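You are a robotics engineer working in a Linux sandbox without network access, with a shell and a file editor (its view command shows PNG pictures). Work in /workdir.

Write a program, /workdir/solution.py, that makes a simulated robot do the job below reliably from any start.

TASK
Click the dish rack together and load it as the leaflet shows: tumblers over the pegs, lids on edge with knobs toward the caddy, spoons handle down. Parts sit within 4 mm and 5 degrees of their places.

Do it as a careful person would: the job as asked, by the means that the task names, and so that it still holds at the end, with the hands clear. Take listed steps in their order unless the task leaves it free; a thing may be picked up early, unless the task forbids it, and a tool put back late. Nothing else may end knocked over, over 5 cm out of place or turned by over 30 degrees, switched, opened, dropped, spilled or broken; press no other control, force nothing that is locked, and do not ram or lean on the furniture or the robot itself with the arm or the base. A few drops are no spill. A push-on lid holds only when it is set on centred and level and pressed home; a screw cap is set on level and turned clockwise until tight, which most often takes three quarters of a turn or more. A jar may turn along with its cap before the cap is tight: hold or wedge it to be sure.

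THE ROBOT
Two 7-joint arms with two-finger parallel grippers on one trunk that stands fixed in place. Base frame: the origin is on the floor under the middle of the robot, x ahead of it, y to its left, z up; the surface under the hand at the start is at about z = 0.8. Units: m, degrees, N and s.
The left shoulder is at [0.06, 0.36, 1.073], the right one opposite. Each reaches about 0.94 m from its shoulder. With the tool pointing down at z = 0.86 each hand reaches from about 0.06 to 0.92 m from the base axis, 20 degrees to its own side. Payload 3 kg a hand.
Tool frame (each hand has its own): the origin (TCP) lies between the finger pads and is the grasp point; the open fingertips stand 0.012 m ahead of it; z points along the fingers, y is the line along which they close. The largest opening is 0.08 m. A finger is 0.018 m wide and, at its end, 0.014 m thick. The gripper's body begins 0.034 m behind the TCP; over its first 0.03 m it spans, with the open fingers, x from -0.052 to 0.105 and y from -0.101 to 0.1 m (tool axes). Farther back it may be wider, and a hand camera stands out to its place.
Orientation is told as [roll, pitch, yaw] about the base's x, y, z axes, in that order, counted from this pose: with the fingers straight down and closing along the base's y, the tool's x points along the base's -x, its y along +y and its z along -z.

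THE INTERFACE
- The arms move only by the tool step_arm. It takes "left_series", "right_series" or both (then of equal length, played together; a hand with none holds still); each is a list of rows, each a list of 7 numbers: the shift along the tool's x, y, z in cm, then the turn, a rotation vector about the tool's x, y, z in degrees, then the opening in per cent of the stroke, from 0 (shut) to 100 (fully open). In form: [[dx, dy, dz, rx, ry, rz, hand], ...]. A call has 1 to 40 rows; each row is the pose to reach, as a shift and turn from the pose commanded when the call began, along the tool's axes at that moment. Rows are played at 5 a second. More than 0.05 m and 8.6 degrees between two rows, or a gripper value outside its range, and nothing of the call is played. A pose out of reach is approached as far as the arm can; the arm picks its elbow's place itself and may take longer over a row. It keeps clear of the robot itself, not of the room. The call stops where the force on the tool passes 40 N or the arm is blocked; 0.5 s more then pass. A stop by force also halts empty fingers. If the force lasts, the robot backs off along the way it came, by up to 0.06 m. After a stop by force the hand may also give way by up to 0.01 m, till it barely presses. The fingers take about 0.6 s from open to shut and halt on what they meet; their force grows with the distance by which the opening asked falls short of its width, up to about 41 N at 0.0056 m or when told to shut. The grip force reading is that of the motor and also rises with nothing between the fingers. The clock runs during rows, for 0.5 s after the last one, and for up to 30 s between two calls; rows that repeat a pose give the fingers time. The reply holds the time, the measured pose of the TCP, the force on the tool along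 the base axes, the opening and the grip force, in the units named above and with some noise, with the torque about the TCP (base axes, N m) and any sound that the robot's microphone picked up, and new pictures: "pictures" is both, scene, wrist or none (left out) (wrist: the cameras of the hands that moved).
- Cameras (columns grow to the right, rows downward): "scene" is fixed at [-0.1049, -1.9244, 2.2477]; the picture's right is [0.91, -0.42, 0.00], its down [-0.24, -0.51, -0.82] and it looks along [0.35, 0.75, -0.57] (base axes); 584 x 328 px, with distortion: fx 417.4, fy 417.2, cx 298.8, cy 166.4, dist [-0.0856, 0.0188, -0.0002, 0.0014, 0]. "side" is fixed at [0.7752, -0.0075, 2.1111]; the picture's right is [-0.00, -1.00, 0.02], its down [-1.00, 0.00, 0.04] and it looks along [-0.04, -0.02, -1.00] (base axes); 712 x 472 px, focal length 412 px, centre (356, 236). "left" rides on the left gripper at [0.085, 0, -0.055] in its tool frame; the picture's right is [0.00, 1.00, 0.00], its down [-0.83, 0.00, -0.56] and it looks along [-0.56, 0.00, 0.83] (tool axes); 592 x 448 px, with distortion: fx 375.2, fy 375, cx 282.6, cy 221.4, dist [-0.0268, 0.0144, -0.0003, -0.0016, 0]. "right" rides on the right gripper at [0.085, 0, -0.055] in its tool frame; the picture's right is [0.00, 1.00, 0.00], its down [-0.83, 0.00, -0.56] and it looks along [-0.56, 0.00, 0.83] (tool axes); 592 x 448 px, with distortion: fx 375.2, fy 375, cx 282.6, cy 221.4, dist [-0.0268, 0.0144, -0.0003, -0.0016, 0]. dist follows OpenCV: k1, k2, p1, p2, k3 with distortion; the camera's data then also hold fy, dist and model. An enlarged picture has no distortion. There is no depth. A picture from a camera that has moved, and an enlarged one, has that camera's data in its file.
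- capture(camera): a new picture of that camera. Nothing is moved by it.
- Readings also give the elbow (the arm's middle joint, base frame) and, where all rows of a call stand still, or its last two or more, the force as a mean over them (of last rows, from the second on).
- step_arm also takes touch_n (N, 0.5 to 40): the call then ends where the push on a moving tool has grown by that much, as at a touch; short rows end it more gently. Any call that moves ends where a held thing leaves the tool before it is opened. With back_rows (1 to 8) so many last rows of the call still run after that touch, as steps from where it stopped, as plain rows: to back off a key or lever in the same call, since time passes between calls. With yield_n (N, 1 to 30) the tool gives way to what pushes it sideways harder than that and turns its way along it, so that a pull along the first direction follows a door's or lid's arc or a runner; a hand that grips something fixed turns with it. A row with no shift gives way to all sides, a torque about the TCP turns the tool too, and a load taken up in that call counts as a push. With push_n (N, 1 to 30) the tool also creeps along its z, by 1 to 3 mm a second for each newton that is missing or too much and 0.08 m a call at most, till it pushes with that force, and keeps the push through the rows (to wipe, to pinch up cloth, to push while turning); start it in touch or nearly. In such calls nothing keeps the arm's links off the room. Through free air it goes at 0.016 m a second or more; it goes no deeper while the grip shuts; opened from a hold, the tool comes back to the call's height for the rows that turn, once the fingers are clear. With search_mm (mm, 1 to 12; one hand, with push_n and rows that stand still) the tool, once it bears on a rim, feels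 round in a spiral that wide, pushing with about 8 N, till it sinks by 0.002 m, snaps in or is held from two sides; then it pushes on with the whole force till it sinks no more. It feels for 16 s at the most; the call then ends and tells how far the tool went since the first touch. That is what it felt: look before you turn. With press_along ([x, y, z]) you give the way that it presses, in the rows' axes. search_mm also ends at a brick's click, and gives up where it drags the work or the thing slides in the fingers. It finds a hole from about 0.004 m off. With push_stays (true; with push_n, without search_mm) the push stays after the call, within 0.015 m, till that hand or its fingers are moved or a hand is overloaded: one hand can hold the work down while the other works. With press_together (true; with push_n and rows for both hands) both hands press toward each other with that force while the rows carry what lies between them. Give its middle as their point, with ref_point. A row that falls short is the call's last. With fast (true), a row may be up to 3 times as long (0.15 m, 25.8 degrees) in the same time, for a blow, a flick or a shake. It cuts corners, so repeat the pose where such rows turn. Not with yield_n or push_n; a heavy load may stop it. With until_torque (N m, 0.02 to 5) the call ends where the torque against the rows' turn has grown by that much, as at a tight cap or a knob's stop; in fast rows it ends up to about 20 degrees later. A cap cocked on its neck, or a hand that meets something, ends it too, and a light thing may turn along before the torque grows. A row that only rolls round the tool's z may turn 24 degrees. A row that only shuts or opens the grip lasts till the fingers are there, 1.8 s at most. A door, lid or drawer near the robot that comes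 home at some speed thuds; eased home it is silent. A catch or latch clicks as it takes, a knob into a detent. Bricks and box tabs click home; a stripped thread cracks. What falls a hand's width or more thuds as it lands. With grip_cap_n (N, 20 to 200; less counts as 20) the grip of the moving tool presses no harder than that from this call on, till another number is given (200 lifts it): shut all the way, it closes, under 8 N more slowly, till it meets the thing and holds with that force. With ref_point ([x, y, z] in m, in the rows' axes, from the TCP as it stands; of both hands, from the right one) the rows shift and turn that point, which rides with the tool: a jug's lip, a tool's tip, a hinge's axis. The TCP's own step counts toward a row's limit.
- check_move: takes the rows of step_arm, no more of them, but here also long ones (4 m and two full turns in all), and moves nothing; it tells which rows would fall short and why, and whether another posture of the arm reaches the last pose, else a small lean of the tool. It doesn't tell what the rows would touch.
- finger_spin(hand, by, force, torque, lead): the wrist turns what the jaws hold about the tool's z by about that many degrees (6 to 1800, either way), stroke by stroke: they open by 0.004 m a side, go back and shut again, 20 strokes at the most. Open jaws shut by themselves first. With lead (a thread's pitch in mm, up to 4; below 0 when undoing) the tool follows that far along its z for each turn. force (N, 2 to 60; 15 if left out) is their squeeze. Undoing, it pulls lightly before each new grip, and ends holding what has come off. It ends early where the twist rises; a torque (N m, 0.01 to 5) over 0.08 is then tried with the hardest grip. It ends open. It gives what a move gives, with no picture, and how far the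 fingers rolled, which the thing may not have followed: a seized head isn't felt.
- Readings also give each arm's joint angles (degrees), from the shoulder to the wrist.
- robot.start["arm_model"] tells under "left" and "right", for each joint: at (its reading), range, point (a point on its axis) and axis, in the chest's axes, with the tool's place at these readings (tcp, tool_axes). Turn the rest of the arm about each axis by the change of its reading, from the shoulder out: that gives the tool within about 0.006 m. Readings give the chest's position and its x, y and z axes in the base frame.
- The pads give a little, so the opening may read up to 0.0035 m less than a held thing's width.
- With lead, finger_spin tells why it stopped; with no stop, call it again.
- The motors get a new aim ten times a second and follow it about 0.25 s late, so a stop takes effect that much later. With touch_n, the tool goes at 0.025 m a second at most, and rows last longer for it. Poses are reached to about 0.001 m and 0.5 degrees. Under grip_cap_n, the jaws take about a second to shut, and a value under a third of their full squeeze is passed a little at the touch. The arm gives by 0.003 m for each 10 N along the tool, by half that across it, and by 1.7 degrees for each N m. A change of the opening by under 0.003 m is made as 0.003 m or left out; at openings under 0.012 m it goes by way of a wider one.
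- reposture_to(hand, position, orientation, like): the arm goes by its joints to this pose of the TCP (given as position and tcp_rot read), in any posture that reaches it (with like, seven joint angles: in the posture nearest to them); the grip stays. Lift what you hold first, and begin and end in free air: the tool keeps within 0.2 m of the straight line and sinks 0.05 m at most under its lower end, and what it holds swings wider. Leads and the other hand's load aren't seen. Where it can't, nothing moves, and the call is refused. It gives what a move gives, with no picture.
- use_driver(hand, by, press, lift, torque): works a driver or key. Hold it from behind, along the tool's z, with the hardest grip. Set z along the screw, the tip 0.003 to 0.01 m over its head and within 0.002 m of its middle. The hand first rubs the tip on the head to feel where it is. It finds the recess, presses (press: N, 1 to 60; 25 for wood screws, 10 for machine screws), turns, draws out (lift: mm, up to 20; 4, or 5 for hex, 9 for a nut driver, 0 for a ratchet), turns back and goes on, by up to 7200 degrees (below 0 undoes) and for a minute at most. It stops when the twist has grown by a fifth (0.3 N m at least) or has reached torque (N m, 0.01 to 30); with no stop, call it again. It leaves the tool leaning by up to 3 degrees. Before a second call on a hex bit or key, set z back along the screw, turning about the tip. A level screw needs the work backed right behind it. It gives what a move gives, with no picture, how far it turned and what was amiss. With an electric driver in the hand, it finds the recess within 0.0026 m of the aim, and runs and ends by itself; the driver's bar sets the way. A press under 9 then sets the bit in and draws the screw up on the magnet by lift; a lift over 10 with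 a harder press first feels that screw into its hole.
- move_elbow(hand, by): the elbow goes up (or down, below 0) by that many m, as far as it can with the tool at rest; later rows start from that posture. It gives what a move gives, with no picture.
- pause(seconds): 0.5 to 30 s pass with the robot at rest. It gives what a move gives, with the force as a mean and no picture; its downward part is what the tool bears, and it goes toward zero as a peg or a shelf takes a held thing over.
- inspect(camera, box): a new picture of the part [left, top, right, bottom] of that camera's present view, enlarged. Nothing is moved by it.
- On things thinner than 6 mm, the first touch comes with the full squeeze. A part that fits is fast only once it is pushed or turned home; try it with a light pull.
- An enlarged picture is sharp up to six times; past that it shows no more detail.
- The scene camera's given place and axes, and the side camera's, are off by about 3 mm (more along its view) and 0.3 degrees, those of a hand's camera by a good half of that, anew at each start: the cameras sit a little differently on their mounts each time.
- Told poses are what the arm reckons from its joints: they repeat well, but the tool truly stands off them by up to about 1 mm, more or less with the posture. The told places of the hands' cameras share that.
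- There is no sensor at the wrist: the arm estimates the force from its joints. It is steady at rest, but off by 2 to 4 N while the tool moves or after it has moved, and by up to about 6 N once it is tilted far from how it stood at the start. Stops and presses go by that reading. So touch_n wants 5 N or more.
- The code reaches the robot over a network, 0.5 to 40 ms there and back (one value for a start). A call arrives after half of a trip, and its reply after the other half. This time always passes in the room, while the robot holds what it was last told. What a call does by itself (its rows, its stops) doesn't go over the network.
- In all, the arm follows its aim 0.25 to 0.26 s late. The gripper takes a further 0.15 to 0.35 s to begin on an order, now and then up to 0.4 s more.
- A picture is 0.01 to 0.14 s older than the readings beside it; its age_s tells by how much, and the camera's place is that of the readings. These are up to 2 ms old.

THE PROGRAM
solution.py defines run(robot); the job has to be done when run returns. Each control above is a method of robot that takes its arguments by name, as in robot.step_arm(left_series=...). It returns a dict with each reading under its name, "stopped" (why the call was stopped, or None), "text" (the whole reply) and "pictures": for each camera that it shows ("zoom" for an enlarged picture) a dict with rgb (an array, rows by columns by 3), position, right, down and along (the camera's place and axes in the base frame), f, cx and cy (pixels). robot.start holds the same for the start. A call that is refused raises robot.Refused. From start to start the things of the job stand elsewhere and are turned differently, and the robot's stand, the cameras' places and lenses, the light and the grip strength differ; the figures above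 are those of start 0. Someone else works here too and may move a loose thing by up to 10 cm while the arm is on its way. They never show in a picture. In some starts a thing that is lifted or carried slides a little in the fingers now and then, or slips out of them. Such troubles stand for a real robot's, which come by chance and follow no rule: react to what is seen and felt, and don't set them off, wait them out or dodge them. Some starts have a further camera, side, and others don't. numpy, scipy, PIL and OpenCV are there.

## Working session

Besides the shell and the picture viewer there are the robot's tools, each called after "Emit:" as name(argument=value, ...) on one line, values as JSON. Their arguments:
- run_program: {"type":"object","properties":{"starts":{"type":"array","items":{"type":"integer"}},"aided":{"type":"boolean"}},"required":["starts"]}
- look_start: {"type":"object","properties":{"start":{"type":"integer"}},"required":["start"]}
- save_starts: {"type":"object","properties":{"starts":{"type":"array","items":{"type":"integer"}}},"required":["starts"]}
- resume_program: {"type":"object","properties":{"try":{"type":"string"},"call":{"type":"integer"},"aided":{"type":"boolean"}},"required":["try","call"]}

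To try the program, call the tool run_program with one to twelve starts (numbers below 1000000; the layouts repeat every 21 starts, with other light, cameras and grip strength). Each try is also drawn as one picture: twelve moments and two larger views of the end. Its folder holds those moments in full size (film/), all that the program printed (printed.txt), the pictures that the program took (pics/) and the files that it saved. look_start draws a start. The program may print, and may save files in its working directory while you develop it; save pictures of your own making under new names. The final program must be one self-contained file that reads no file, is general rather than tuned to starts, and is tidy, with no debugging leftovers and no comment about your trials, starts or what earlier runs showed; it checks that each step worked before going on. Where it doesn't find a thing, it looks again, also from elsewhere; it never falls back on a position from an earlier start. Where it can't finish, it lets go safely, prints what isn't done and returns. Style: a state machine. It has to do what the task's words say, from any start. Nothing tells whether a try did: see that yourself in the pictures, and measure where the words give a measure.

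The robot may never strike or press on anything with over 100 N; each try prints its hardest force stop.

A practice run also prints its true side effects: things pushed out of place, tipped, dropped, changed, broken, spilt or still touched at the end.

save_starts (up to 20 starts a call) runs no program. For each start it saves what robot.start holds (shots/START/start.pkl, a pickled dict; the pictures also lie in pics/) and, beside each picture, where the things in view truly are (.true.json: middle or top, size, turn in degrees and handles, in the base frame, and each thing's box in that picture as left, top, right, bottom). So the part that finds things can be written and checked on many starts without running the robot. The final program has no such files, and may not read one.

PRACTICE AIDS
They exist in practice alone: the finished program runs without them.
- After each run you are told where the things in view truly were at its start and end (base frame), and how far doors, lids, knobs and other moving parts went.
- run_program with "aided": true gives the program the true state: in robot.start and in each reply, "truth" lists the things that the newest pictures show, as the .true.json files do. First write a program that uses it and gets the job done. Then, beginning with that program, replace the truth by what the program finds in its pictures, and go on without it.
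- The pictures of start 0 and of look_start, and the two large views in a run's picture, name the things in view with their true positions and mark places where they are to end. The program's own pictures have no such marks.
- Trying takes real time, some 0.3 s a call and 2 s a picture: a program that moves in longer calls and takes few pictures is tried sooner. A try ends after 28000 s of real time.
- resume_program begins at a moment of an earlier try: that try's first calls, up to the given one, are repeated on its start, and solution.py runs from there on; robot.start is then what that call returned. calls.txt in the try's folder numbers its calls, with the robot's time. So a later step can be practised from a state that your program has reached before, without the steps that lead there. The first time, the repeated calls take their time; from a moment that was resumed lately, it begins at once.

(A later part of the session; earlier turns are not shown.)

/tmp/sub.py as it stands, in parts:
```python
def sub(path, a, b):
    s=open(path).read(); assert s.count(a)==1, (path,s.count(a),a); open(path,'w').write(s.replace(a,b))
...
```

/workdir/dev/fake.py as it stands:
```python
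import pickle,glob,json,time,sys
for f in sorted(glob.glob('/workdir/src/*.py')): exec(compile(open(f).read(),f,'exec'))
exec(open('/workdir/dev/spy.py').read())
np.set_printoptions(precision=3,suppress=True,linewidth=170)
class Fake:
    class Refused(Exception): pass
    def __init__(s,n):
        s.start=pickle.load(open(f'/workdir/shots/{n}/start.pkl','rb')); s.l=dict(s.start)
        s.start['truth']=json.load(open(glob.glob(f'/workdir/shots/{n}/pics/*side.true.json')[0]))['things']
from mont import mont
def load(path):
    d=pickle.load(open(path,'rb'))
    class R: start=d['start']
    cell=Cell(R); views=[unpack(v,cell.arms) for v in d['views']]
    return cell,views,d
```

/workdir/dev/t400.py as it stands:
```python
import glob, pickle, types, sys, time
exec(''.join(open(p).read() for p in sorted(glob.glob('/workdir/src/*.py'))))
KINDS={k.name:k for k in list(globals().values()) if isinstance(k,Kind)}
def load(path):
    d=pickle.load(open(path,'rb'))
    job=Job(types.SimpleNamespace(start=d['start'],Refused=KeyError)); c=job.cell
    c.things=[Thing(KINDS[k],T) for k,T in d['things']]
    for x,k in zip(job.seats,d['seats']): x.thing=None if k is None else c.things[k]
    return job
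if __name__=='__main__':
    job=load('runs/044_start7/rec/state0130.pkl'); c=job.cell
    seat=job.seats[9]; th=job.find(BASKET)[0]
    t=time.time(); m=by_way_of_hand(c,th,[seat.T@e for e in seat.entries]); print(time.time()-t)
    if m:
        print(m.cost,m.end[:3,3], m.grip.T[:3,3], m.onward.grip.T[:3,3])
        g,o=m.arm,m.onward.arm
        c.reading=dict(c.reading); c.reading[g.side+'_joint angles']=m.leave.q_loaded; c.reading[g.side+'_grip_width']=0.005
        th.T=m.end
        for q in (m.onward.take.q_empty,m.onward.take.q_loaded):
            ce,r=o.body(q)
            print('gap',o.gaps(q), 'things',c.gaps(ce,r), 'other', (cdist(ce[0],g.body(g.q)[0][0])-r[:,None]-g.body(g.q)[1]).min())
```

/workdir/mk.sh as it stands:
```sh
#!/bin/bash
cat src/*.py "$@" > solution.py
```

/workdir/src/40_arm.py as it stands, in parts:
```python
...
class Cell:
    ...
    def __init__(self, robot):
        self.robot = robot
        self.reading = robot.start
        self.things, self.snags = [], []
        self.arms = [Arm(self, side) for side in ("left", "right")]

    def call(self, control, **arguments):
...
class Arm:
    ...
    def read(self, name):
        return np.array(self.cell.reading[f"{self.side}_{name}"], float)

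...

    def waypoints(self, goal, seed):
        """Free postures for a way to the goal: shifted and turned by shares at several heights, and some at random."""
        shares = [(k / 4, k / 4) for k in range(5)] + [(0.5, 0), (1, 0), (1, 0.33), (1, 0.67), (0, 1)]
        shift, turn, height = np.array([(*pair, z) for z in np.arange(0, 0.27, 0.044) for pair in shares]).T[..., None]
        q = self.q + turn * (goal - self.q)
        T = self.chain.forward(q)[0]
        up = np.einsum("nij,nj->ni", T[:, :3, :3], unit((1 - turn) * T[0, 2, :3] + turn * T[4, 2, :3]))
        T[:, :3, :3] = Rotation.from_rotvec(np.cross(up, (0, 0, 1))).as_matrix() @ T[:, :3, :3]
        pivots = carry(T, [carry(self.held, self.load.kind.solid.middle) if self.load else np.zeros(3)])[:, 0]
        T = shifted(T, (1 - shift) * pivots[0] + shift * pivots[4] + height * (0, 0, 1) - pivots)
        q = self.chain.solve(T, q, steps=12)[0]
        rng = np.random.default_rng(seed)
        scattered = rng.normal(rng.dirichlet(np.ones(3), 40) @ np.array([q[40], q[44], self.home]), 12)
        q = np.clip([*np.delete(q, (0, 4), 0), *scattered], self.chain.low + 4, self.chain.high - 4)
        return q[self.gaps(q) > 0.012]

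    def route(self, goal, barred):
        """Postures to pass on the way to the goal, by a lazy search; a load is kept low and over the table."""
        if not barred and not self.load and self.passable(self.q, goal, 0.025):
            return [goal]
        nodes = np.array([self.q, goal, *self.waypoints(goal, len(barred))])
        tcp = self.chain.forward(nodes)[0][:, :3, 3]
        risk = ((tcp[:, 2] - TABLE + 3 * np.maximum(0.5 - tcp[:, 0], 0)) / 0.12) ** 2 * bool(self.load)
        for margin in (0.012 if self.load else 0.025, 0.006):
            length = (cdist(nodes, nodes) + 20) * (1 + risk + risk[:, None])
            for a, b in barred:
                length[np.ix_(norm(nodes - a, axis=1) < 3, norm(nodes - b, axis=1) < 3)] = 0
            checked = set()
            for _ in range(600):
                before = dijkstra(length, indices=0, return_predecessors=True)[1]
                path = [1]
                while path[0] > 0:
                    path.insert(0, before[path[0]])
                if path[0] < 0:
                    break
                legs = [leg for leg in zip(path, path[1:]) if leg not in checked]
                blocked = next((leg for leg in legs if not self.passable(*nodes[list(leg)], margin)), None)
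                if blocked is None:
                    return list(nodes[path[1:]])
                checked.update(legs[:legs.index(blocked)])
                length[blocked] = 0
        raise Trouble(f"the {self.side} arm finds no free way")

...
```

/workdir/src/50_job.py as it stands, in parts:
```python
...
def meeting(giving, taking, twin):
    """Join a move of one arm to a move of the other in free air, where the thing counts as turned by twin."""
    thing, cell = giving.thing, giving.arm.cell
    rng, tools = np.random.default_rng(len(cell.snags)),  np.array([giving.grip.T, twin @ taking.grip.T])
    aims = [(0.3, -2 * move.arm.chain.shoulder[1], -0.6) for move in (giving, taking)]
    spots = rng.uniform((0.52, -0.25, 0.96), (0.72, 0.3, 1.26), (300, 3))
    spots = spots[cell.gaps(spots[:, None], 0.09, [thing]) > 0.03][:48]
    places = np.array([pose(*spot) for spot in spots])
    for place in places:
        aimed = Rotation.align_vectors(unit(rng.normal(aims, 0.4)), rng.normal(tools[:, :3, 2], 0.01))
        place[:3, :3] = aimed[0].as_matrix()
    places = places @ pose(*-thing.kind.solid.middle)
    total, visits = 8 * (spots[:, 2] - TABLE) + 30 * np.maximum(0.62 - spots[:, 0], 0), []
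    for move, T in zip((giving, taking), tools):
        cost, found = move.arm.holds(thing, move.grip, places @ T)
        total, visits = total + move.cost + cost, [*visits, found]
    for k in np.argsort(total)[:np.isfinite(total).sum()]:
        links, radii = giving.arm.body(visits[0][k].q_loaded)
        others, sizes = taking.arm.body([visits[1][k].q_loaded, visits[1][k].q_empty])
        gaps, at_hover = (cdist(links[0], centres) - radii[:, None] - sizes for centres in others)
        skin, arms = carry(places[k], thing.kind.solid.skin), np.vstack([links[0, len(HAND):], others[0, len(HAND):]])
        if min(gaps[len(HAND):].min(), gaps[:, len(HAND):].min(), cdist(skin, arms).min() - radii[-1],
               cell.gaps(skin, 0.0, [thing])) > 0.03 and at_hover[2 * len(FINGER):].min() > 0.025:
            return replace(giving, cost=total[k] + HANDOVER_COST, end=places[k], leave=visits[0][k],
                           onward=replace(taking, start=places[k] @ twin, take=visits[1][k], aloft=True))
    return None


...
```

```bash
cd /workdir; python - <<'EOF'
exec(open('/workdir/dev/sub.py').read())
sub(J,'''    rng, tools = np.random.default_rng(len(cell.snags)),  np.array([giving.grip.T, twin @ taking.grip.T])''','''    rng, tools = cell.rng, np.array([giving.grip.T, twin @ taking.grip.T])''')
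sub(A,'''        self.things, self.snags = [], []
''','''        self.things, self.snags = [], []
        self.rng = np.random.default_rng(0)
''')
sub(A,'def waypoints(self, goal, seed):','def waypoints(self, goal):')
sub(A,'''        rng = np.random.default_rng(seed)
''','''        rng = self.cell.rng
''')
sub(A,'self.waypoints(goal, len(barred))','self.waypoints(goal)')
EOF
OMP_NUM_THREADS=1 python dev/t400.py; awk 'length>120' src/*.py; cat src/20_vision.py
```

```text
5.951318025588989
15.596460682229477 [0.71761856 0.08731867 1.09140305] [-0.107  0.     0.06 ] [0.107      0.         0.06207055]
gap [0.04] things [0.04] other 0.030221659653042094
gap [-0.0061549] things [-0.00295] other 0.013845099859832084


# ---------------------------------------------------------------- pictures

GLOBE = unit([p for p in itertools.product(range(-2, 3), repeat=3) if any(p)])
LYING_SLACK = (0.01, 0.01, 0.0005, 0.3, 0.3, 8)
FALLEN_SLACK = (0.01, 0.01, 0.01, 10, 10, 10)
ASLANT_SLACK = (0.004, 0.004, 0.003, 3, 3, 3)
VIEW_SLACK = (0.0004, 0.0004, 0.0004, 0.06, 0.06, 0.06)
OTHER_ARM_SLACK = (0.0015, 0.0015, 0.001, 0.2, 0.2, 0.2)


class View:
    """A picture of a hand camera, with the balls of the robot that may stand in it."""

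    def __init__(self, picture, arm, balls):
        self.rgb = np.ascontiguousarray(picture["rgb"])
        self.height, self.width = self.rgb.shape[:2]
        self.focal = np.array([picture["f"], picture.get("fy", picture["f"])], float)
        self.centre = np.array([picture["cx"], picture["cy"]], float) - 0.5
        self.dist = np.array(picture.get("dist", np.zeros(5)), float)
        self.told = np.eye(4)
        axes = np.column_stack([picture[k] for k in ("right", "down", "along")])
        self.told[:3, :3] = Rotation.from_matrix(axes).as_matrix()
        self.told[:3, 3] = picture["position"]
        self.arm = arm
        self.robot_depth = np.full((self.height, self.width), np.inf, np.float32)
        centres, radii = self.local(balls[0]), balls[1] + 0.003
        for k in np.argsort(-centres[:, 2]):
            if centres[k, 2] > 0:
                self.fill(self.robot_depth, centres[k] + radii[k] * GLOBE, centres[k, 2])

    @property
    def T(self):
        return self.told @ self.arm.mount

    def local(self, points):
        return carry(inv(self.T), points)

    def pixels(self, local):
        depth = np.maximum(local[..., 2], 0.005)
        x, y = local[..., 0] / depth, local[..., 1] / depth
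        k1, k2, p1, p2, k3 = self.dist
        r = np.minimum(x * x + y * y, 1.5)
        near = r < 1.5
        bent = np.stack([x * k + near * (2 * p1 * x * y + p2 * (r + 2 * x * x)),
                         y * k + near * (p1 * (r + 2 * y * y) + 2 * p2 * x * y)], -1)
        return bent * self.focal + self.centre

    def project(self, points):
        return self.pixels(self.local(points))

    def fill(self, image, local, value):
        corners = cv2.convexHull(np.round(np.clip(self.pixels(local), -2e4, 2e4) * 8).astype(np.int32))
        cv2.fillConvexPoly(image, corners, float(value), shift=3)

    def lookup(self, image, uv):
        u, v = np.moveaxis(np.round(np.clip(uv, 0, (self.width - 1, self.height - 1))).astype(int), -1, 0)
        return image[v, u]

    def sees(self, points, things=()):
        """Which points are in the picture and hidden neither by the robot nor by these things."""
        local = self.local(points)
        uv = self.pixels(local)
        seen = (local[..., 2] > 0.02) & (uv > 3).all(-1) & (uv < (self.width - 4, self.height - 4)).all(-1)
        seen &= self.lookup(self.robot_depth, uv) > local[..., 2]
        for thing in things:
            seen[seen] = ~thing.hides(self.T[:3, 3], points[seen])
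        return seen

    def layer(self, mix):
        """The picture, smoothed a little, as a mix of its colours or, with no mix, in colour."""
        rgb = cv2.GaussianBlur(self.rgb.astype(np.float32) / 255, (0, 0), 0.7)
        return rgb if mix is None else rgb @ np.array(mix, np.float32)

    def tones(self):
        """Lightness, blueness and redness of each pixel against the bare table, as log ratios."""
        log = np.log(cv2.GaussianBlur(self.rgb.astype(np.float32), (0, 0), 1.0) + 6)
        return log @ np.array([(1 / 3, -1, 1), (1 / 3, 0, -1), (1 / 3, 1, 0)], np.float32) - self.arm.table_tone


def sample(image, uv):
    uv = uv.astype(np.float32)
    return cv2.remap(image, uv[..., 0], uv[..., 1], cv2.INTER_LINEAR, borderMode=cv2.BORDER_REPLICATE)


def outline(view, pieces, T, others, spacing=3.0):
    """Visible points on the outer contour of the pieces: their place on the thing and their normal in the picture."""
    points, normals = [np.zeros((0, 3))], [np.zeros((0, 2))]
    covered = np.zeros((view.height, view.width), np.uint8)
    eye = inv(view.T) @ T
    for piece in pieces:
        local = carry(eye, piece)
        uv = view.pixels(local)
        if local[:, 2].min() < 0.01 or (uv.max(0) < 0).any() or (uv.min(0) > (view.width, view.height)).any():
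            continue
        view.fill(covered, local, 1)
        a = cv2.convexHull(uv.astype(np.float32), returnPoints=False).ravel()
        b = np.roll(a, -1)
        edges = uv[b] - uv[a]
        lengths = norm(edges, axis=1) + 1e-9
        ends = np.cumsum(lengths)
        marks = np.arange(spacing / 2, min(ends[-1], 2e4), spacing)
        k = np.searchsorted(ends, marks)
        share = (1 - (ends[k] - marks) / lengths[k])[:, None]
        za, zb = local[a[k], 2:], local[b[k], 2:]
        share = share * za / (share * za + (1 - share) * zb)
        points.append(piece[a[k]] * (1 - share) + piece[b[k]] * share)
        normal = np.c_[edges[k, 1], -edges[k, 0]] / lengths[k, None]
        normals.append(normal * np.sign(((uv[a[k]] - uv.mean(0)) * normal).sum(1))[:, None])
    points, normals = np.vstack(points), np.vstack(normals)
    beside = view.pixels(carry(eye, points)) + 2.0 * normals
    outer = np.flatnonzero(view.lookup(covered, beside) == 0)
    outer = outer[np.unique(np.floor(beside[outer] / (0.8 * spacing)) @ (1, 1e5), return_index=True)[1]]
    outer = outer[view.sees(carry(T, points[outer]), others)]
    return points[outer], normals[outer]


def edge_offsets(image, uv, normals, reach):
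    """How far along each normal the picture's edge lies, and how strong it is."""
    steps = np.arange(-reach - 1.5, reach + 1.6, 0.5)
    tangents = normals[:, ::-1] * (1, -1)
    line = uv[:, None] + steps[None, :, None] * normals[:, None]
    profile = sum(sample(image, line + side * tangents[:, None]) for side in (-1.3, 0, 1.3)) / 3
    fall = profile[:, :-4] - profile[:, 4:]
    fall = norm(fall, axis=-1) / 1.4 if fall.ndim == 3 else fall
    steps = steps[2:-2]
    peak = (fall[:, 1:-1] >= fall[:, :-2]) & (fall[:, 1:-1] > fall[:, 2:])
    k = 1 + np.argmax(peak * fall[:, 1:-1] * np.exp(-0.5 * (steps[1:-1] / reach) ** 2), axis=1)
    rows = np.arange(len(k))
    before, here, after = fall[rows, k - 1], fall[rows, k], fall[rows, k + 1]
    offset = steps[k] + np.clip(0.25 * (after - before) / np.maximum(2 * here - before - after, 1e-6), -0.5, 0.5)
    return offset, np.maximum(here, 0) * peak[rows, k - 1]


@dataclass
class Guess:
    """Things that, as one body, may be off by slack (m and degrees) along and about the axes of a frame."""
    things: list
    slack: tuple
    frame: np.ndarray = None

    def __post_init__(self):
        if self.frame is None:
            self.frame = pose(*self.things[0].middle)

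    def move(self, step):
        return self.frame @ twist(step) @ inv(self.frame)


@dataclass
class Match:
    """The move that fits, the share of the contour that the pictures bear out, and the length of that contour.

    Weakest is that share among the stretches of contour that fix the least certain level direction.
    """
    move: np.ndarray
    support: float = 0.0
    weakest: float = 0.0
    length: int = 0

    @property
    def proof(self):
        return min(self.support, self.weakest + 0.15)


def fit(views, guesses, others=(), exact=None, reach=0.006):
    """Find how the guessed things must move for their marks to lie on the edges in the pictures.

    Every view but the exact one may be a little off as a whole, the more so if it is the other arm's.
    """
    movers = guesses + [Guess([], (0,) * 6 if view is exact else VIEW_SLACK if exact is None or view.arm is exact.arm
                              else OTHER_ARM_SLACK, guesses[0].frame) for view in views]
    others = [other for other in others if all(other not in guess.things for guess in guesses)]
    sigma = np.concatenate([np.r_[mover.slack[:3], np.radians(mover.slack[3:])] for mover in movers]) + 1e-7
    offset = np.zeros((len(movers), 6))
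    layer = functools.cache(View.layer)
    for reach in reach / 2 ** np.arange(round(math.log2(reach / 0.0004))):
        moves = [np.array([mover.move(now + step) for step in 1e-5 * np.eye(7, 6, -1)])
                 for mover, now in zip(movers, offset)]
        parts = [(g, thing.T, Thing(thing.kind, moves[g][0] @ thing.T))
                 for g, guess in enumerate(guesses) for thing in guess.things]
        rows, facts, swelling = [], [], []
        for (g, guessed, thing), (v, view) in itertools.product(parts, enumerate(views, len(guesses))):
            screens = others + thing.screens + [other for _, _, other in parts if other is not thing]
            T = moves[v][0] @ thing.T
            for pieces, stuff in thing.kind.marks:
                points, normals = outline(view, pieces, T, screens)
                if len(points) < 6:
                    continue
                local = view.local(carry(T, points))
                uv, zoom = view.pixels(local), view.focal[0] / np.median(local[:, 2])
                span = float(np.clip(reach * zoom, 2.5, 20))
                miss, strength = edge_offsets(layer(view, stuff.edge), uv, normals, span)
                row = np.zeros((len(miss), len(movers), 6))
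                for k, nudged in ((g, moves[v][0] @ moves[g][1:] @ guessed), (v, moves[v][1:] @ thing.T)):
                    row[:, k] = ((view.project(carry(nudged, points)) - uv) * normals).sum(2).T * 1e5
                rows.append(row.reshape(len(miss), -1))
                facts.append(np.broadcast_arrays(miss, np.clip(strength / 0.04 - 0.3, 0, 1), span / 3.5, g))
                swelling.append(0.2 + 0.0002 * zoom)
        if not rows:
            return [Match(np.eye(4)) for _ in guesses]
        miss, weight, scale, owner = np.hstack(facts)
        J = np.c_[np.vstack(rows), np.repeat(np.eye(len(rows)), [len(row) for row in rows], 0)]
        stiffness = np.r_[sigma, swelling] ** -2
        pull = stiffness * np.r_[offset.ravel(), np.zeros(len(rows))]
        step = np.zeros(J.shape[1])
        for _ in range(8):
            w = 0.1 * weight / (scale ** 2 + (miss - J @ step) ** 2)
            step = np.linalg.solve(J.T * w @ J + np.diag(stiffness), J.T * w @ miss - pull)
        offset = offset + step[:offset.size].reshape(-1, 6)
    borne = weight * (np.abs(miss - J @ step) < 1.4 * scale)
    matches = []
    for g, guess in enumerate(guesses):
        level = unit(J[owner == g, 6 * g:6 * g + 3]) @ guess.frame[:2, :3].T
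        shares = eigvalsh(level.T * borne[owner == g] @ level, level.T @ level + np.eye(2))
        support = borne[owner == g].sum() / max(len(level), 1)
        matches.append(Match(guess.move(offset[g]), support, shares[0], len(level)))
    return matches


def settle(views, thing, others, slack, exact=None):
    """Fit a thing that stands level or, if that is borne out clearly better, lies aslant as on the mat's edge."""
    match, = fit(views, [Guess([thing], slack)], others, exact)
    if match.support < 0.8:
        aslant, = fit(views, [Guess([thing], ASLANT_SLACK)], others, exact)
        sunk = not thing.fallen and (thing.middle - carry(aslant.move, thing.middle))[2] > 0.003
        if aslant.support > match.support + 0.1 and not sunk:
            return aslant
    return match


# ---------------------------------------------------------------- the table seen from above

class Plan:
    """A grid over the table, in which pictures are redrawn as if seen from straight above."""

    def __init__(self, grain, low=(0.36, -0.92), high=(1.2, 0.66)):
        self.grain, self.low = grain, np.array(low)
        self.xy = np.stack(np.meshgrid(*(np.arange(a, b, grain) for a, b in zip(low, high)), indexing="ij"), -1)

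    def locate(self, view, height):
        """The pixels of the grid's points at a height, and which of them the view sees steeply enough."""
        points = np.dstack([self.xy, np.full(self.xy.shape[:2], TABLE + height)])
        seen = view.T[2, 3] - TABLE > 0.6 * norm(points - view.T[:3, 3], axis=-1)
        uv = np.zeros(self.xy.shape, np.float32)
        uv[seen] = view.project(points[seen])
        seen[seen] = view.sees(points[seen])
        return uv, seen

    def redraw(self, view, image):
        uv, seen = self.locate(view, 0.0)
        return sample(image, uv), seen


def grain_matches(plan, first, second):
    """Places where a patch of the table's grain lies in two redrawn pictures."""
    (a, seen_a), (b, seen_b) = first, second
    both = cv2.erode((seen_a & seen_b).astype(np.uint8), np.ones((37, 37)), borderValue=0)
    pairs = []
    for i, j in np.argwhere(both[::28, ::28]) * 28:
        score = cv2.matchTemplate(b[i - 18:i + 19, j - 18:j + 19], a[i - 11:i + 12, j - 11:j + 12],
                                  cv2.TM_CCOEFF_NORMED)
        u, v = np.unravel_index(score.argmax(), score.shape)
        if score[u, v] > 0.75 and 0 < u < 14 and 0 < v < 14:
            peak = score[u - 1:u + 2, v - 1:v + 2]
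            slope = np.array([peak[2, 1] - peak[0, 1], peak[1, 2] - peak[1, 0]]) / 2
            skew = (peak[0, 2] + peak[2, 0] - peak[0, 0] - peak[2, 2]) / 4
            bend = np.array([[2 * peak[1, 1] - peak[0, 1] - peak[2, 1], skew],
                             [skew, 2 * peak[1, 1] - peak[1, 0] - peak[1, 2]]])
            if np.linalg.eigvalsh(bend)[0] > 0.04:
                shift = np.linalg.solve(bend, slope) + (u - 7, v - 7)
                pairs.append((plan.xy[i, j], plan.xy[i, j] + plan.grain * shift))
    return np.array(pairs).reshape(-1, 2, 2)


def calibrate(views, arms):
    """Correct the cameras' mounts so that all pictures agree on where the table's grain lies."""
    plan = Plan(0.0012)
    drawn = [plan.redraw(view, view.layer(BLACK.edge)) for view in views]
    unknowns = 6 * (len(arms) + len(views))
    rows, misses = [np.zeros((0, unknowns))], [np.zeros(0)]
    for a, b in itertools.combinations(range(len(views)), 2):
        pairs = grain_matches(plan, drawn[a], drawn[b])
        J = np.zeros((len(pairs), 2, unknowns))
        for k, spots, sign in ((a, pairs[:, 0], 1), (b, pairs[:, 1], -1)):
            rays = views[k].local(np.c_[spots, np.full(len(spots), TABLE)])
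            for n, step in enumerate(1e-5 * np.eye(6)):
                T = views[k].T @ twist(step)
                along = rays @ T[:3, :3].T
                moved = T[:2, 3] + along[:, :2] * (TABLE - T[2, 3]) / along[:, 2:]
                for first in (arms.index(views[k].arm), len(arms) + k):
                    J[:, :, 6 * first + n] += sign * (moved - spots) * 1e5
        rows.append(J.reshape(-1, unknowns))
        misses.append((pairs[:, 1] - pairs[:, 0]).ravel())
    J, miss = np.vstack(rows), np.concatenate(misses)
    sigma = np.repeat([0.0018, 0.003] * len(arms) + [0.0003, 0.0004] * len(views), 3)
    fix = np.zeros(unknowns)
    for scale in np.geomspace(0.003, 0.0003, 10):
        w = 0.3 * scale ** 2 / (scale ** 2 + (miss - J @ fix) ** 2) ** 2
        fix = np.linalg.solve(J.T * w @ J + np.diag(sigma ** -2), J.T * w @ miss)
    for k, arm in enumerate(arms):
        arm.mount = arm.mount @ twist(fix[6 * k:6 * k + 6])


def balance(views, arms):
    """Take each camera's colour of the bare table, which is the commonest warm tone on it."""
    plan = Plan(0.008, (0.44, -0.65), (0.95, 0.48))
    for arm in arms:
        drawn = [plan.redraw(view, view.tones()) for view in views if view.arm is arm]
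        tones = np.vstack([tone[seen] for tone, seen in drawn])
        warm = np.abs(tones[:, 1] - np.percentile(tones[:, 1], 22)) < 0.12
        arm.table_tone = arm.table_tone + np.median(tones[warm], 0)


# ---------------------------------------------------------------- finding things

LEVEL = 0.008


def ground(things, spots):
    """The height at which what falls on these spots comes to lie: on the table or in the basket."""
    height = np.full(spots.shape[:-1], TABLE)
    for basket in (thing for thing in things if thing.kind is BASKET):
        inside = (np.abs((spots - basket.T[:2, 3]) @ basket.T[:2, :2]) < BASKET.solid.high[:2]).all(-1)
        height[inside] = basket.T[2, 3] + 0.019
    return height


@functools.cache
def probes(kind, rest):
    """For each coloured mark of a thing in one of its rests: points just inside it and points beside it."""
    rng, found = np.random.default_rng(0), []
    for pieces, stuff in rest.marks or kind.marks:
        if stuff.ranges:
            solid = Solid([carry(rest.T, piece) for piece in pieces])
            points = rng.uniform(solid.low - (0.012, 0.012, 0), solid.high + (0.012, 0.012, 0), (12000, 3))
            gap = solid.distance(points, 0.02)
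            inside, outside = (gap < -0.001) & (gap > -0.008), (gap > 0.005) & (gap < 0.011)
            found.append((stuff, points[inside][:100], points[outside][:100]))
    return found


class Scan:
    """Pictures of a part of the table, searched for things by the stuff that they are made of."""

    def __init__(self, views, known=(), low=(0.38, -0.79), high=(1.12, 0.57)):
        self.views, self.known = views, list(known)
        self.plan = Plan(0.005, np.subtract(low, 0.3), np.add(high, 0.3))
        self.tones = [view.tones() for view in views]
        self.levels = {}
        for thing in known:
            self.blank(thing)

    def explain(self, thing):
        self.known.append(thing)
        self.blank(thing)

    def blank(self, thing):
        """Blank the pixels that a thing accounts for; in a raised basket only its load accounts for any."""
        roofs = [carry(other.T, BASKET.solid.corners) for other in self.known
                 if other.kind is BASKET and other.T[2, 3] > max(thing.foot[2] - 0.01, TABLE + 0.05)]
        for (view, tones), (pieces, stuff) in itertools.product(zip(self.views, self.tones), thing.kind.marks):
            covered = np.zeros(tones.shape[:2], np.uint8)
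            for piece, value in [(carry(thing.T, piece), 1) for piece in pieces] + [(roof, 0) for roof in roofs]:
                local = view.local(piece)
                if local[:, 2].min() > 0.01:
                    view.fill(covered, local, value)
            covered = cv2.dilate(covered, np.ones((5, 5))) > 0
            if stuff.ranges:
                covered[covered] = stuff.likeness(tones[covered]) > 0.2
            tones[covered] = -99

    def share(self, stuff, level):
        """How much the points at one height look like the stuff: on average, and in the view that shows it least."""
        if level not in self.levels:
            drawn = (self.plan.locate(view, level * LEVEL) for view in self.views)
            self.levels[level] = [(np.int32(np.flatnonzero(seen)), np.int16(uv[seen].round())) for uv, seen in drawn]
        shape = self.plan.xy.shape[:2]
        total, count, least = np.zeros((3, shape[0] * shape[1]), np.float32) + np.float32([[0], [0.4], [1]])
        for tones, (cells, uv) in zip(self.tones, self.levels[level]):
            like = stuff.likeness(tones[uv[:, 1], uv[:, 0]])
            total[cells] += like
            count[cells] += 1
            least[cells] = np.minimum(least[cells], like)
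        least[count < 1] = 0.3
        return (total / count).reshape(shape), least.reshape(shape)

    def candidates(self, kind, rest):
        """Scores and poses at which the colours fit a thing in one of its rests; the best come first."""
        share = functools.cache(self.share)
        rows, columns = np.subtract(self.plan.xy.shape[:2], 120)
        best, turns = np.zeros((2, rows, columns), np.float32)
        for yaw in rest.yaws:
            score = np.ones((rows, columns), np.float32)
            for stuff, *sides in probes(kind, rest):
                inside, outside = sums = np.zeros((2, rows, columns), np.float32)
                for side, points in enumerate(sides):
                    cells = np.round(carry(pose(z=0.002, rz=yaw), points) / (self.plan.grain, self.plan.grain, LEVEL))
                    for i, j, level in np.clip(cells, -60, 60).astype(int) + (60, 60, 0):
                        sums[side] += share(stuff, level)[side][i:i + rows, j:j + columns]
                    sums[side] /= len(points)
                score *= inside * np.maximum(1 - outside, 0) ** 0.25
            turns[score > best] = yaw
            best = np.maximum(best, score)
        best **= 1 / len(probes(kind, rest))
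        peaks = np.argwhere((best == cv2.dilate(best, np.ones((7, 7)))) & (best > 0.25))
        return [(best[i, j], pose(*self.plan.xy[i + 60, j + 60], TABLE, rz=turns[i, j]) @ rest.T)
                for i, j in peaks[np.argsort(-best[tuple(peaks.T)])]]

    def tumbled(self, kind, rest, spot):
        """Poses of any turn and height, about a spot, at which the colours fit a thing; the best come first."""
        rng = np.random.default_rng(len(self.known))
        origin, grain = np.r_[self.plan.low, TABLE], np.array([self.plan.grain, self.plan.grain, LEVEL])
        floor = ground(self.known, self.plan.xy)
        heights = np.arange(TABLE, floor.max() + 0.2, LEVEL)
        marks = [(np.stack([self.share(stuff, level) for level in range(len(heights))], -1), sides)
                 for stuff, *sides in probes(kind, rest)]
        self.levels.clear()
        corners = carry(rest.T, kind.solid.corners[ConvexHull(kind.solid.corners).vertices])

        def score(T):
            below = ground(self.known, T[:, :2, 3])
            T[:, 2, 3] += np.maximum(below - carry(T, corners)[..., 2].min(1), 0)
            total = np.ones(len(T))
            for volumes, sides in marks:
                inside, outside = (map_coordinates(volume, ((carry(T, points) - origin) / grain).T, order=1).mean(0)
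                                   for volume, points in zip(volumes, sides))
                total *= inside * np.maximum(1 - outside, 0) ** 0.25
            return total ** (1 / len(marks)) - (T[:, 2, 3] - below) - 0.3 * norm(T[:, :2, 3] - spot, axis=1)

        volumes, (inside, _) = marks[0]
        x, y = np.split(self.plan.xy, 2, axis=2)
        on_table = (x > TABLE_FRONT) & (y < TABLE_LEFT) & (y > TABLE_RIGHT) & (heights >= floor[..., None])
        cells = np.argwhere(on_table & (volumes[0] >= volumes[0][on_table].max() / 20))
        points = origin + cells * grain
        weight = volumes[0][tuple(cells.T)] ** 4 * np.exp(-norm(points[:, :2] - spot, axis=1) / 0.1) + 1e-12
        T = twist(np.c_[rng.choice(points, 30000, p=weight / weight.sum()), Rotation.random(30000, rng).as_rotvec()])
        T = T @ twist(np.c_[-rng.choice(inside, len(T)), np.zeros((len(T), 3))])
        T = T[np.argsort(-np.concatenate([score(some) for some in np.split(T, 10)]))[:150]]
        for size in np.geomspace(1, 0.08, 16):
            steps = rng.normal(0, size * np.repeat([0.012, 0.2], 3), (30, len(T), 6))
            tries = np.concatenate([[T], T @ twist(steps.reshape(-1, 6)).reshape(30, -1, 4, 4)])
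            scores = score(tries.reshape(-1, 4, 4)).reshape(31, -1)
            T = tries[scores.argmax(0), np.arange(len(T))]
        return T[np.argsort(-scores.max(0))] @ rest.T

    def refit(self, kind, fall, T):
        """The proof, the length of contour and the thing that a rough pose leads to; it must rest on something."""
        looks = replace(kind, marks=fall.marks or kind.marks)
        for reach in (0.02, 0.01):
            match, = fit(self.views, [Guess([Thing(looks, T)], FALLEN_SLACK)], self.known, reach=reach)
            T = match.move @ T
        thing = Thing(kind, T)
        x, y, z = thing.foot
        rests = x > TABLE_FRONT - 0.03 and y > TABLE_RIGHT - 0.06 and z > TABLE - 0.008 and (
            z < TABLE + 0.012 or any(thing.touches(other, 0.008) for other in self.known))
        return match.proof * (rests and self.free(thing)), match.length, thing

    def find_fallen(self, kind, fall, spot):
        """Add a thing that lies anyhow, and tell whether there is one.

        The best fits are also tried flipped over. A flip may hide a mark, so at last the most contour found wins.
        """
        middle = pose(*kind.solid.skin.mean(0))
        flips = [middle @ pose(rx=rx, ry=ry) @ inv(middle) for rx, ry in ((0, 0), (180, 0), (0, 180))]
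        poses = [T for _, T in self.candidates(kind, fall)] if fall.yaws else self.tumbled(kind, fall, spot)
        for count in (24, 12, 6):
            fitted = [self.refit(kind, fall, T) for T in kind.distinct(poses)[:count]]
            fitted.sort(key=lambda entry: -entry[0])
            poses = [thing.T @ flip for *_, thing in fitted for flip in flips]
        if not fitted or fitted[0][0] <= fall.proof:
            return False
        fitted = [fitted[0], *(self.refit(kind, fall, T) for T in poses[1:3])]
        self.explain(max(fitted, key=lambda entry: (entry[0] - 0.25) * entry[1])[2])
        return True

    def confirm(self, things):
        """Add those of the things that the pictures still show where they were."""
        for thing in things:
            match = settle(self.views, thing, [*self.known, *things], LYING_SLACK)
            thing.T = match.move @ thing.T
            if match.support > max(thing.kind.proof, 0.65) and self.free(thing):
                self.explain(thing)

    def floor(self, T):
        """The height of the mat if the pose lies over it."""
        spots = [carry(inv(thing.T), T[:3, 3]) * (1, 1, 0) for thing in self.known if thing.kind is MAT]
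        return 0.004 if any(MAT.solid.distance(spot[None], 0.01)[0] < 0.0001 for spot in spots) else 0.0

    def free(self, thing):
        return not any(thing.doubles(other) for other in self.known)

    def find(self, kind, count):
        """Add up to count further things of a kind whose colours and contours the pictures bear out."""
        if not count:
            return
        holders = [] if kind.steady else [thing.T for thing in self.known if thing.kind is HOLDER]
        candidates = [(score, Thing(kind, raised(T, self.floor(T))))
                      for rest in kind.rests for score, T in self.candidates(kind, rest)
                      if all(apart(T, holder)[0] < 0.2 for holder in holders)]
        candidates = (pair for pair in sorted(candidates, key=lambda pair: -pair[0]) if self.free(pair[1]))
        fitted = []
        for score, thing in itertools.islice(candidates, count + 5 * len(kind.rests)):
            for _ in range(3):
                match, = fit(self.views, [Guess([thing], LYING_SLACK)], self.known, reach=0.016)
                before, thing.T = thing.T, match.move @ thing.T
                if np.less(apart(before, thing.T), (0.008, 3)).all():
                    break
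            if 0.3 < match.support < 0.8:
                match = settle(self.views, thing, self.known, LYING_SLACK)
                thing.T = match.move @ thing.T
            if match.proof > kind.proof:
                fitted.append((match.support + 1.5 * score, thing))
        for _, thing in sorted(fitted, key=lambda pair: -pair[0]):
            if count and self.free(thing):
                self.explain(thing)
                count -= 1

    def patch(self, stuff, zone=True):
        """The points of the largest patch of a stuff on the table, if it is at least as large as a hand."""
        _, labels, stats, _ = cv2.connectedComponentsWithStats(np.uint8((self.share(stuff, 0)[0] > 0.45) & zone))
        areas = np.r_[0.02, stats[1:, cv2.CC_STAT_AREA] * self.plan.grain ** 2]
        return self.plan.xy[(labels == areas.argmax()) & (labels > 0)]

    def find_furnishings(self):
        """The mat, as the rectangle round the blue patch, and the leaflet, by the left end of its lower edge."""
        blue = self.patch(BLUE)
        pale = self.patch(STEEL, (self.plan.xy[..., 0] > 0.93) & (np.abs(self.plan.xy[..., 1] + 0.4) < 0.42))
        if len(blue) and len(pale):
            middle, _, turn = cv2.minAreaRect(blue.astype(np.float32))
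            self.explain(Thing(MAT, pose(*middle, TABLE, rz=wrap(turn, 90))))
            front = np.percentile(pale[:, 0], 2)
            self.explain(Thing(STAND, pose(front, pale[pale[:, 0] < front + 0.05, 1].max(), TABLE)))
```

```bash
cd /workdir; ./mk.sh; cp solution.py sol_v11.py; rm -rf src_v11; cp -r src src_v11; python -m py_compile solution.py && time OMP_NUM_THREADS=1 python dev/sim.py 3 | cut -c1-300 | tail -5; grep -n "DevJob\|LOG(" solution.py | head
```

```text
3 84s 374 141 bas:r5/1@0.76,-0.10,180 h7:1 end:l7/2 h23:2 end:r4/1 h32:2 tum:r4/3 h22:2 tum:r5/2 h19:4 tum:r0/3 h24:2 tum:r2/3 h16:2 tum:r0/1 h24:3 tum:r7/2 h28:3 bas:l3/2 h25:2 lid:r1/3 h31:2 lid:r2/2 h37:2 lid:r1/4 h31:3 lid:r3/4 h33:3 cadP:l0/4@0.66,0.22,-120 h17:1 cad:r11/2 h46:4 spo:r0/7 h41:5 
real	1m24.249s
user	1m22.932s
sys	0m0.340s
```

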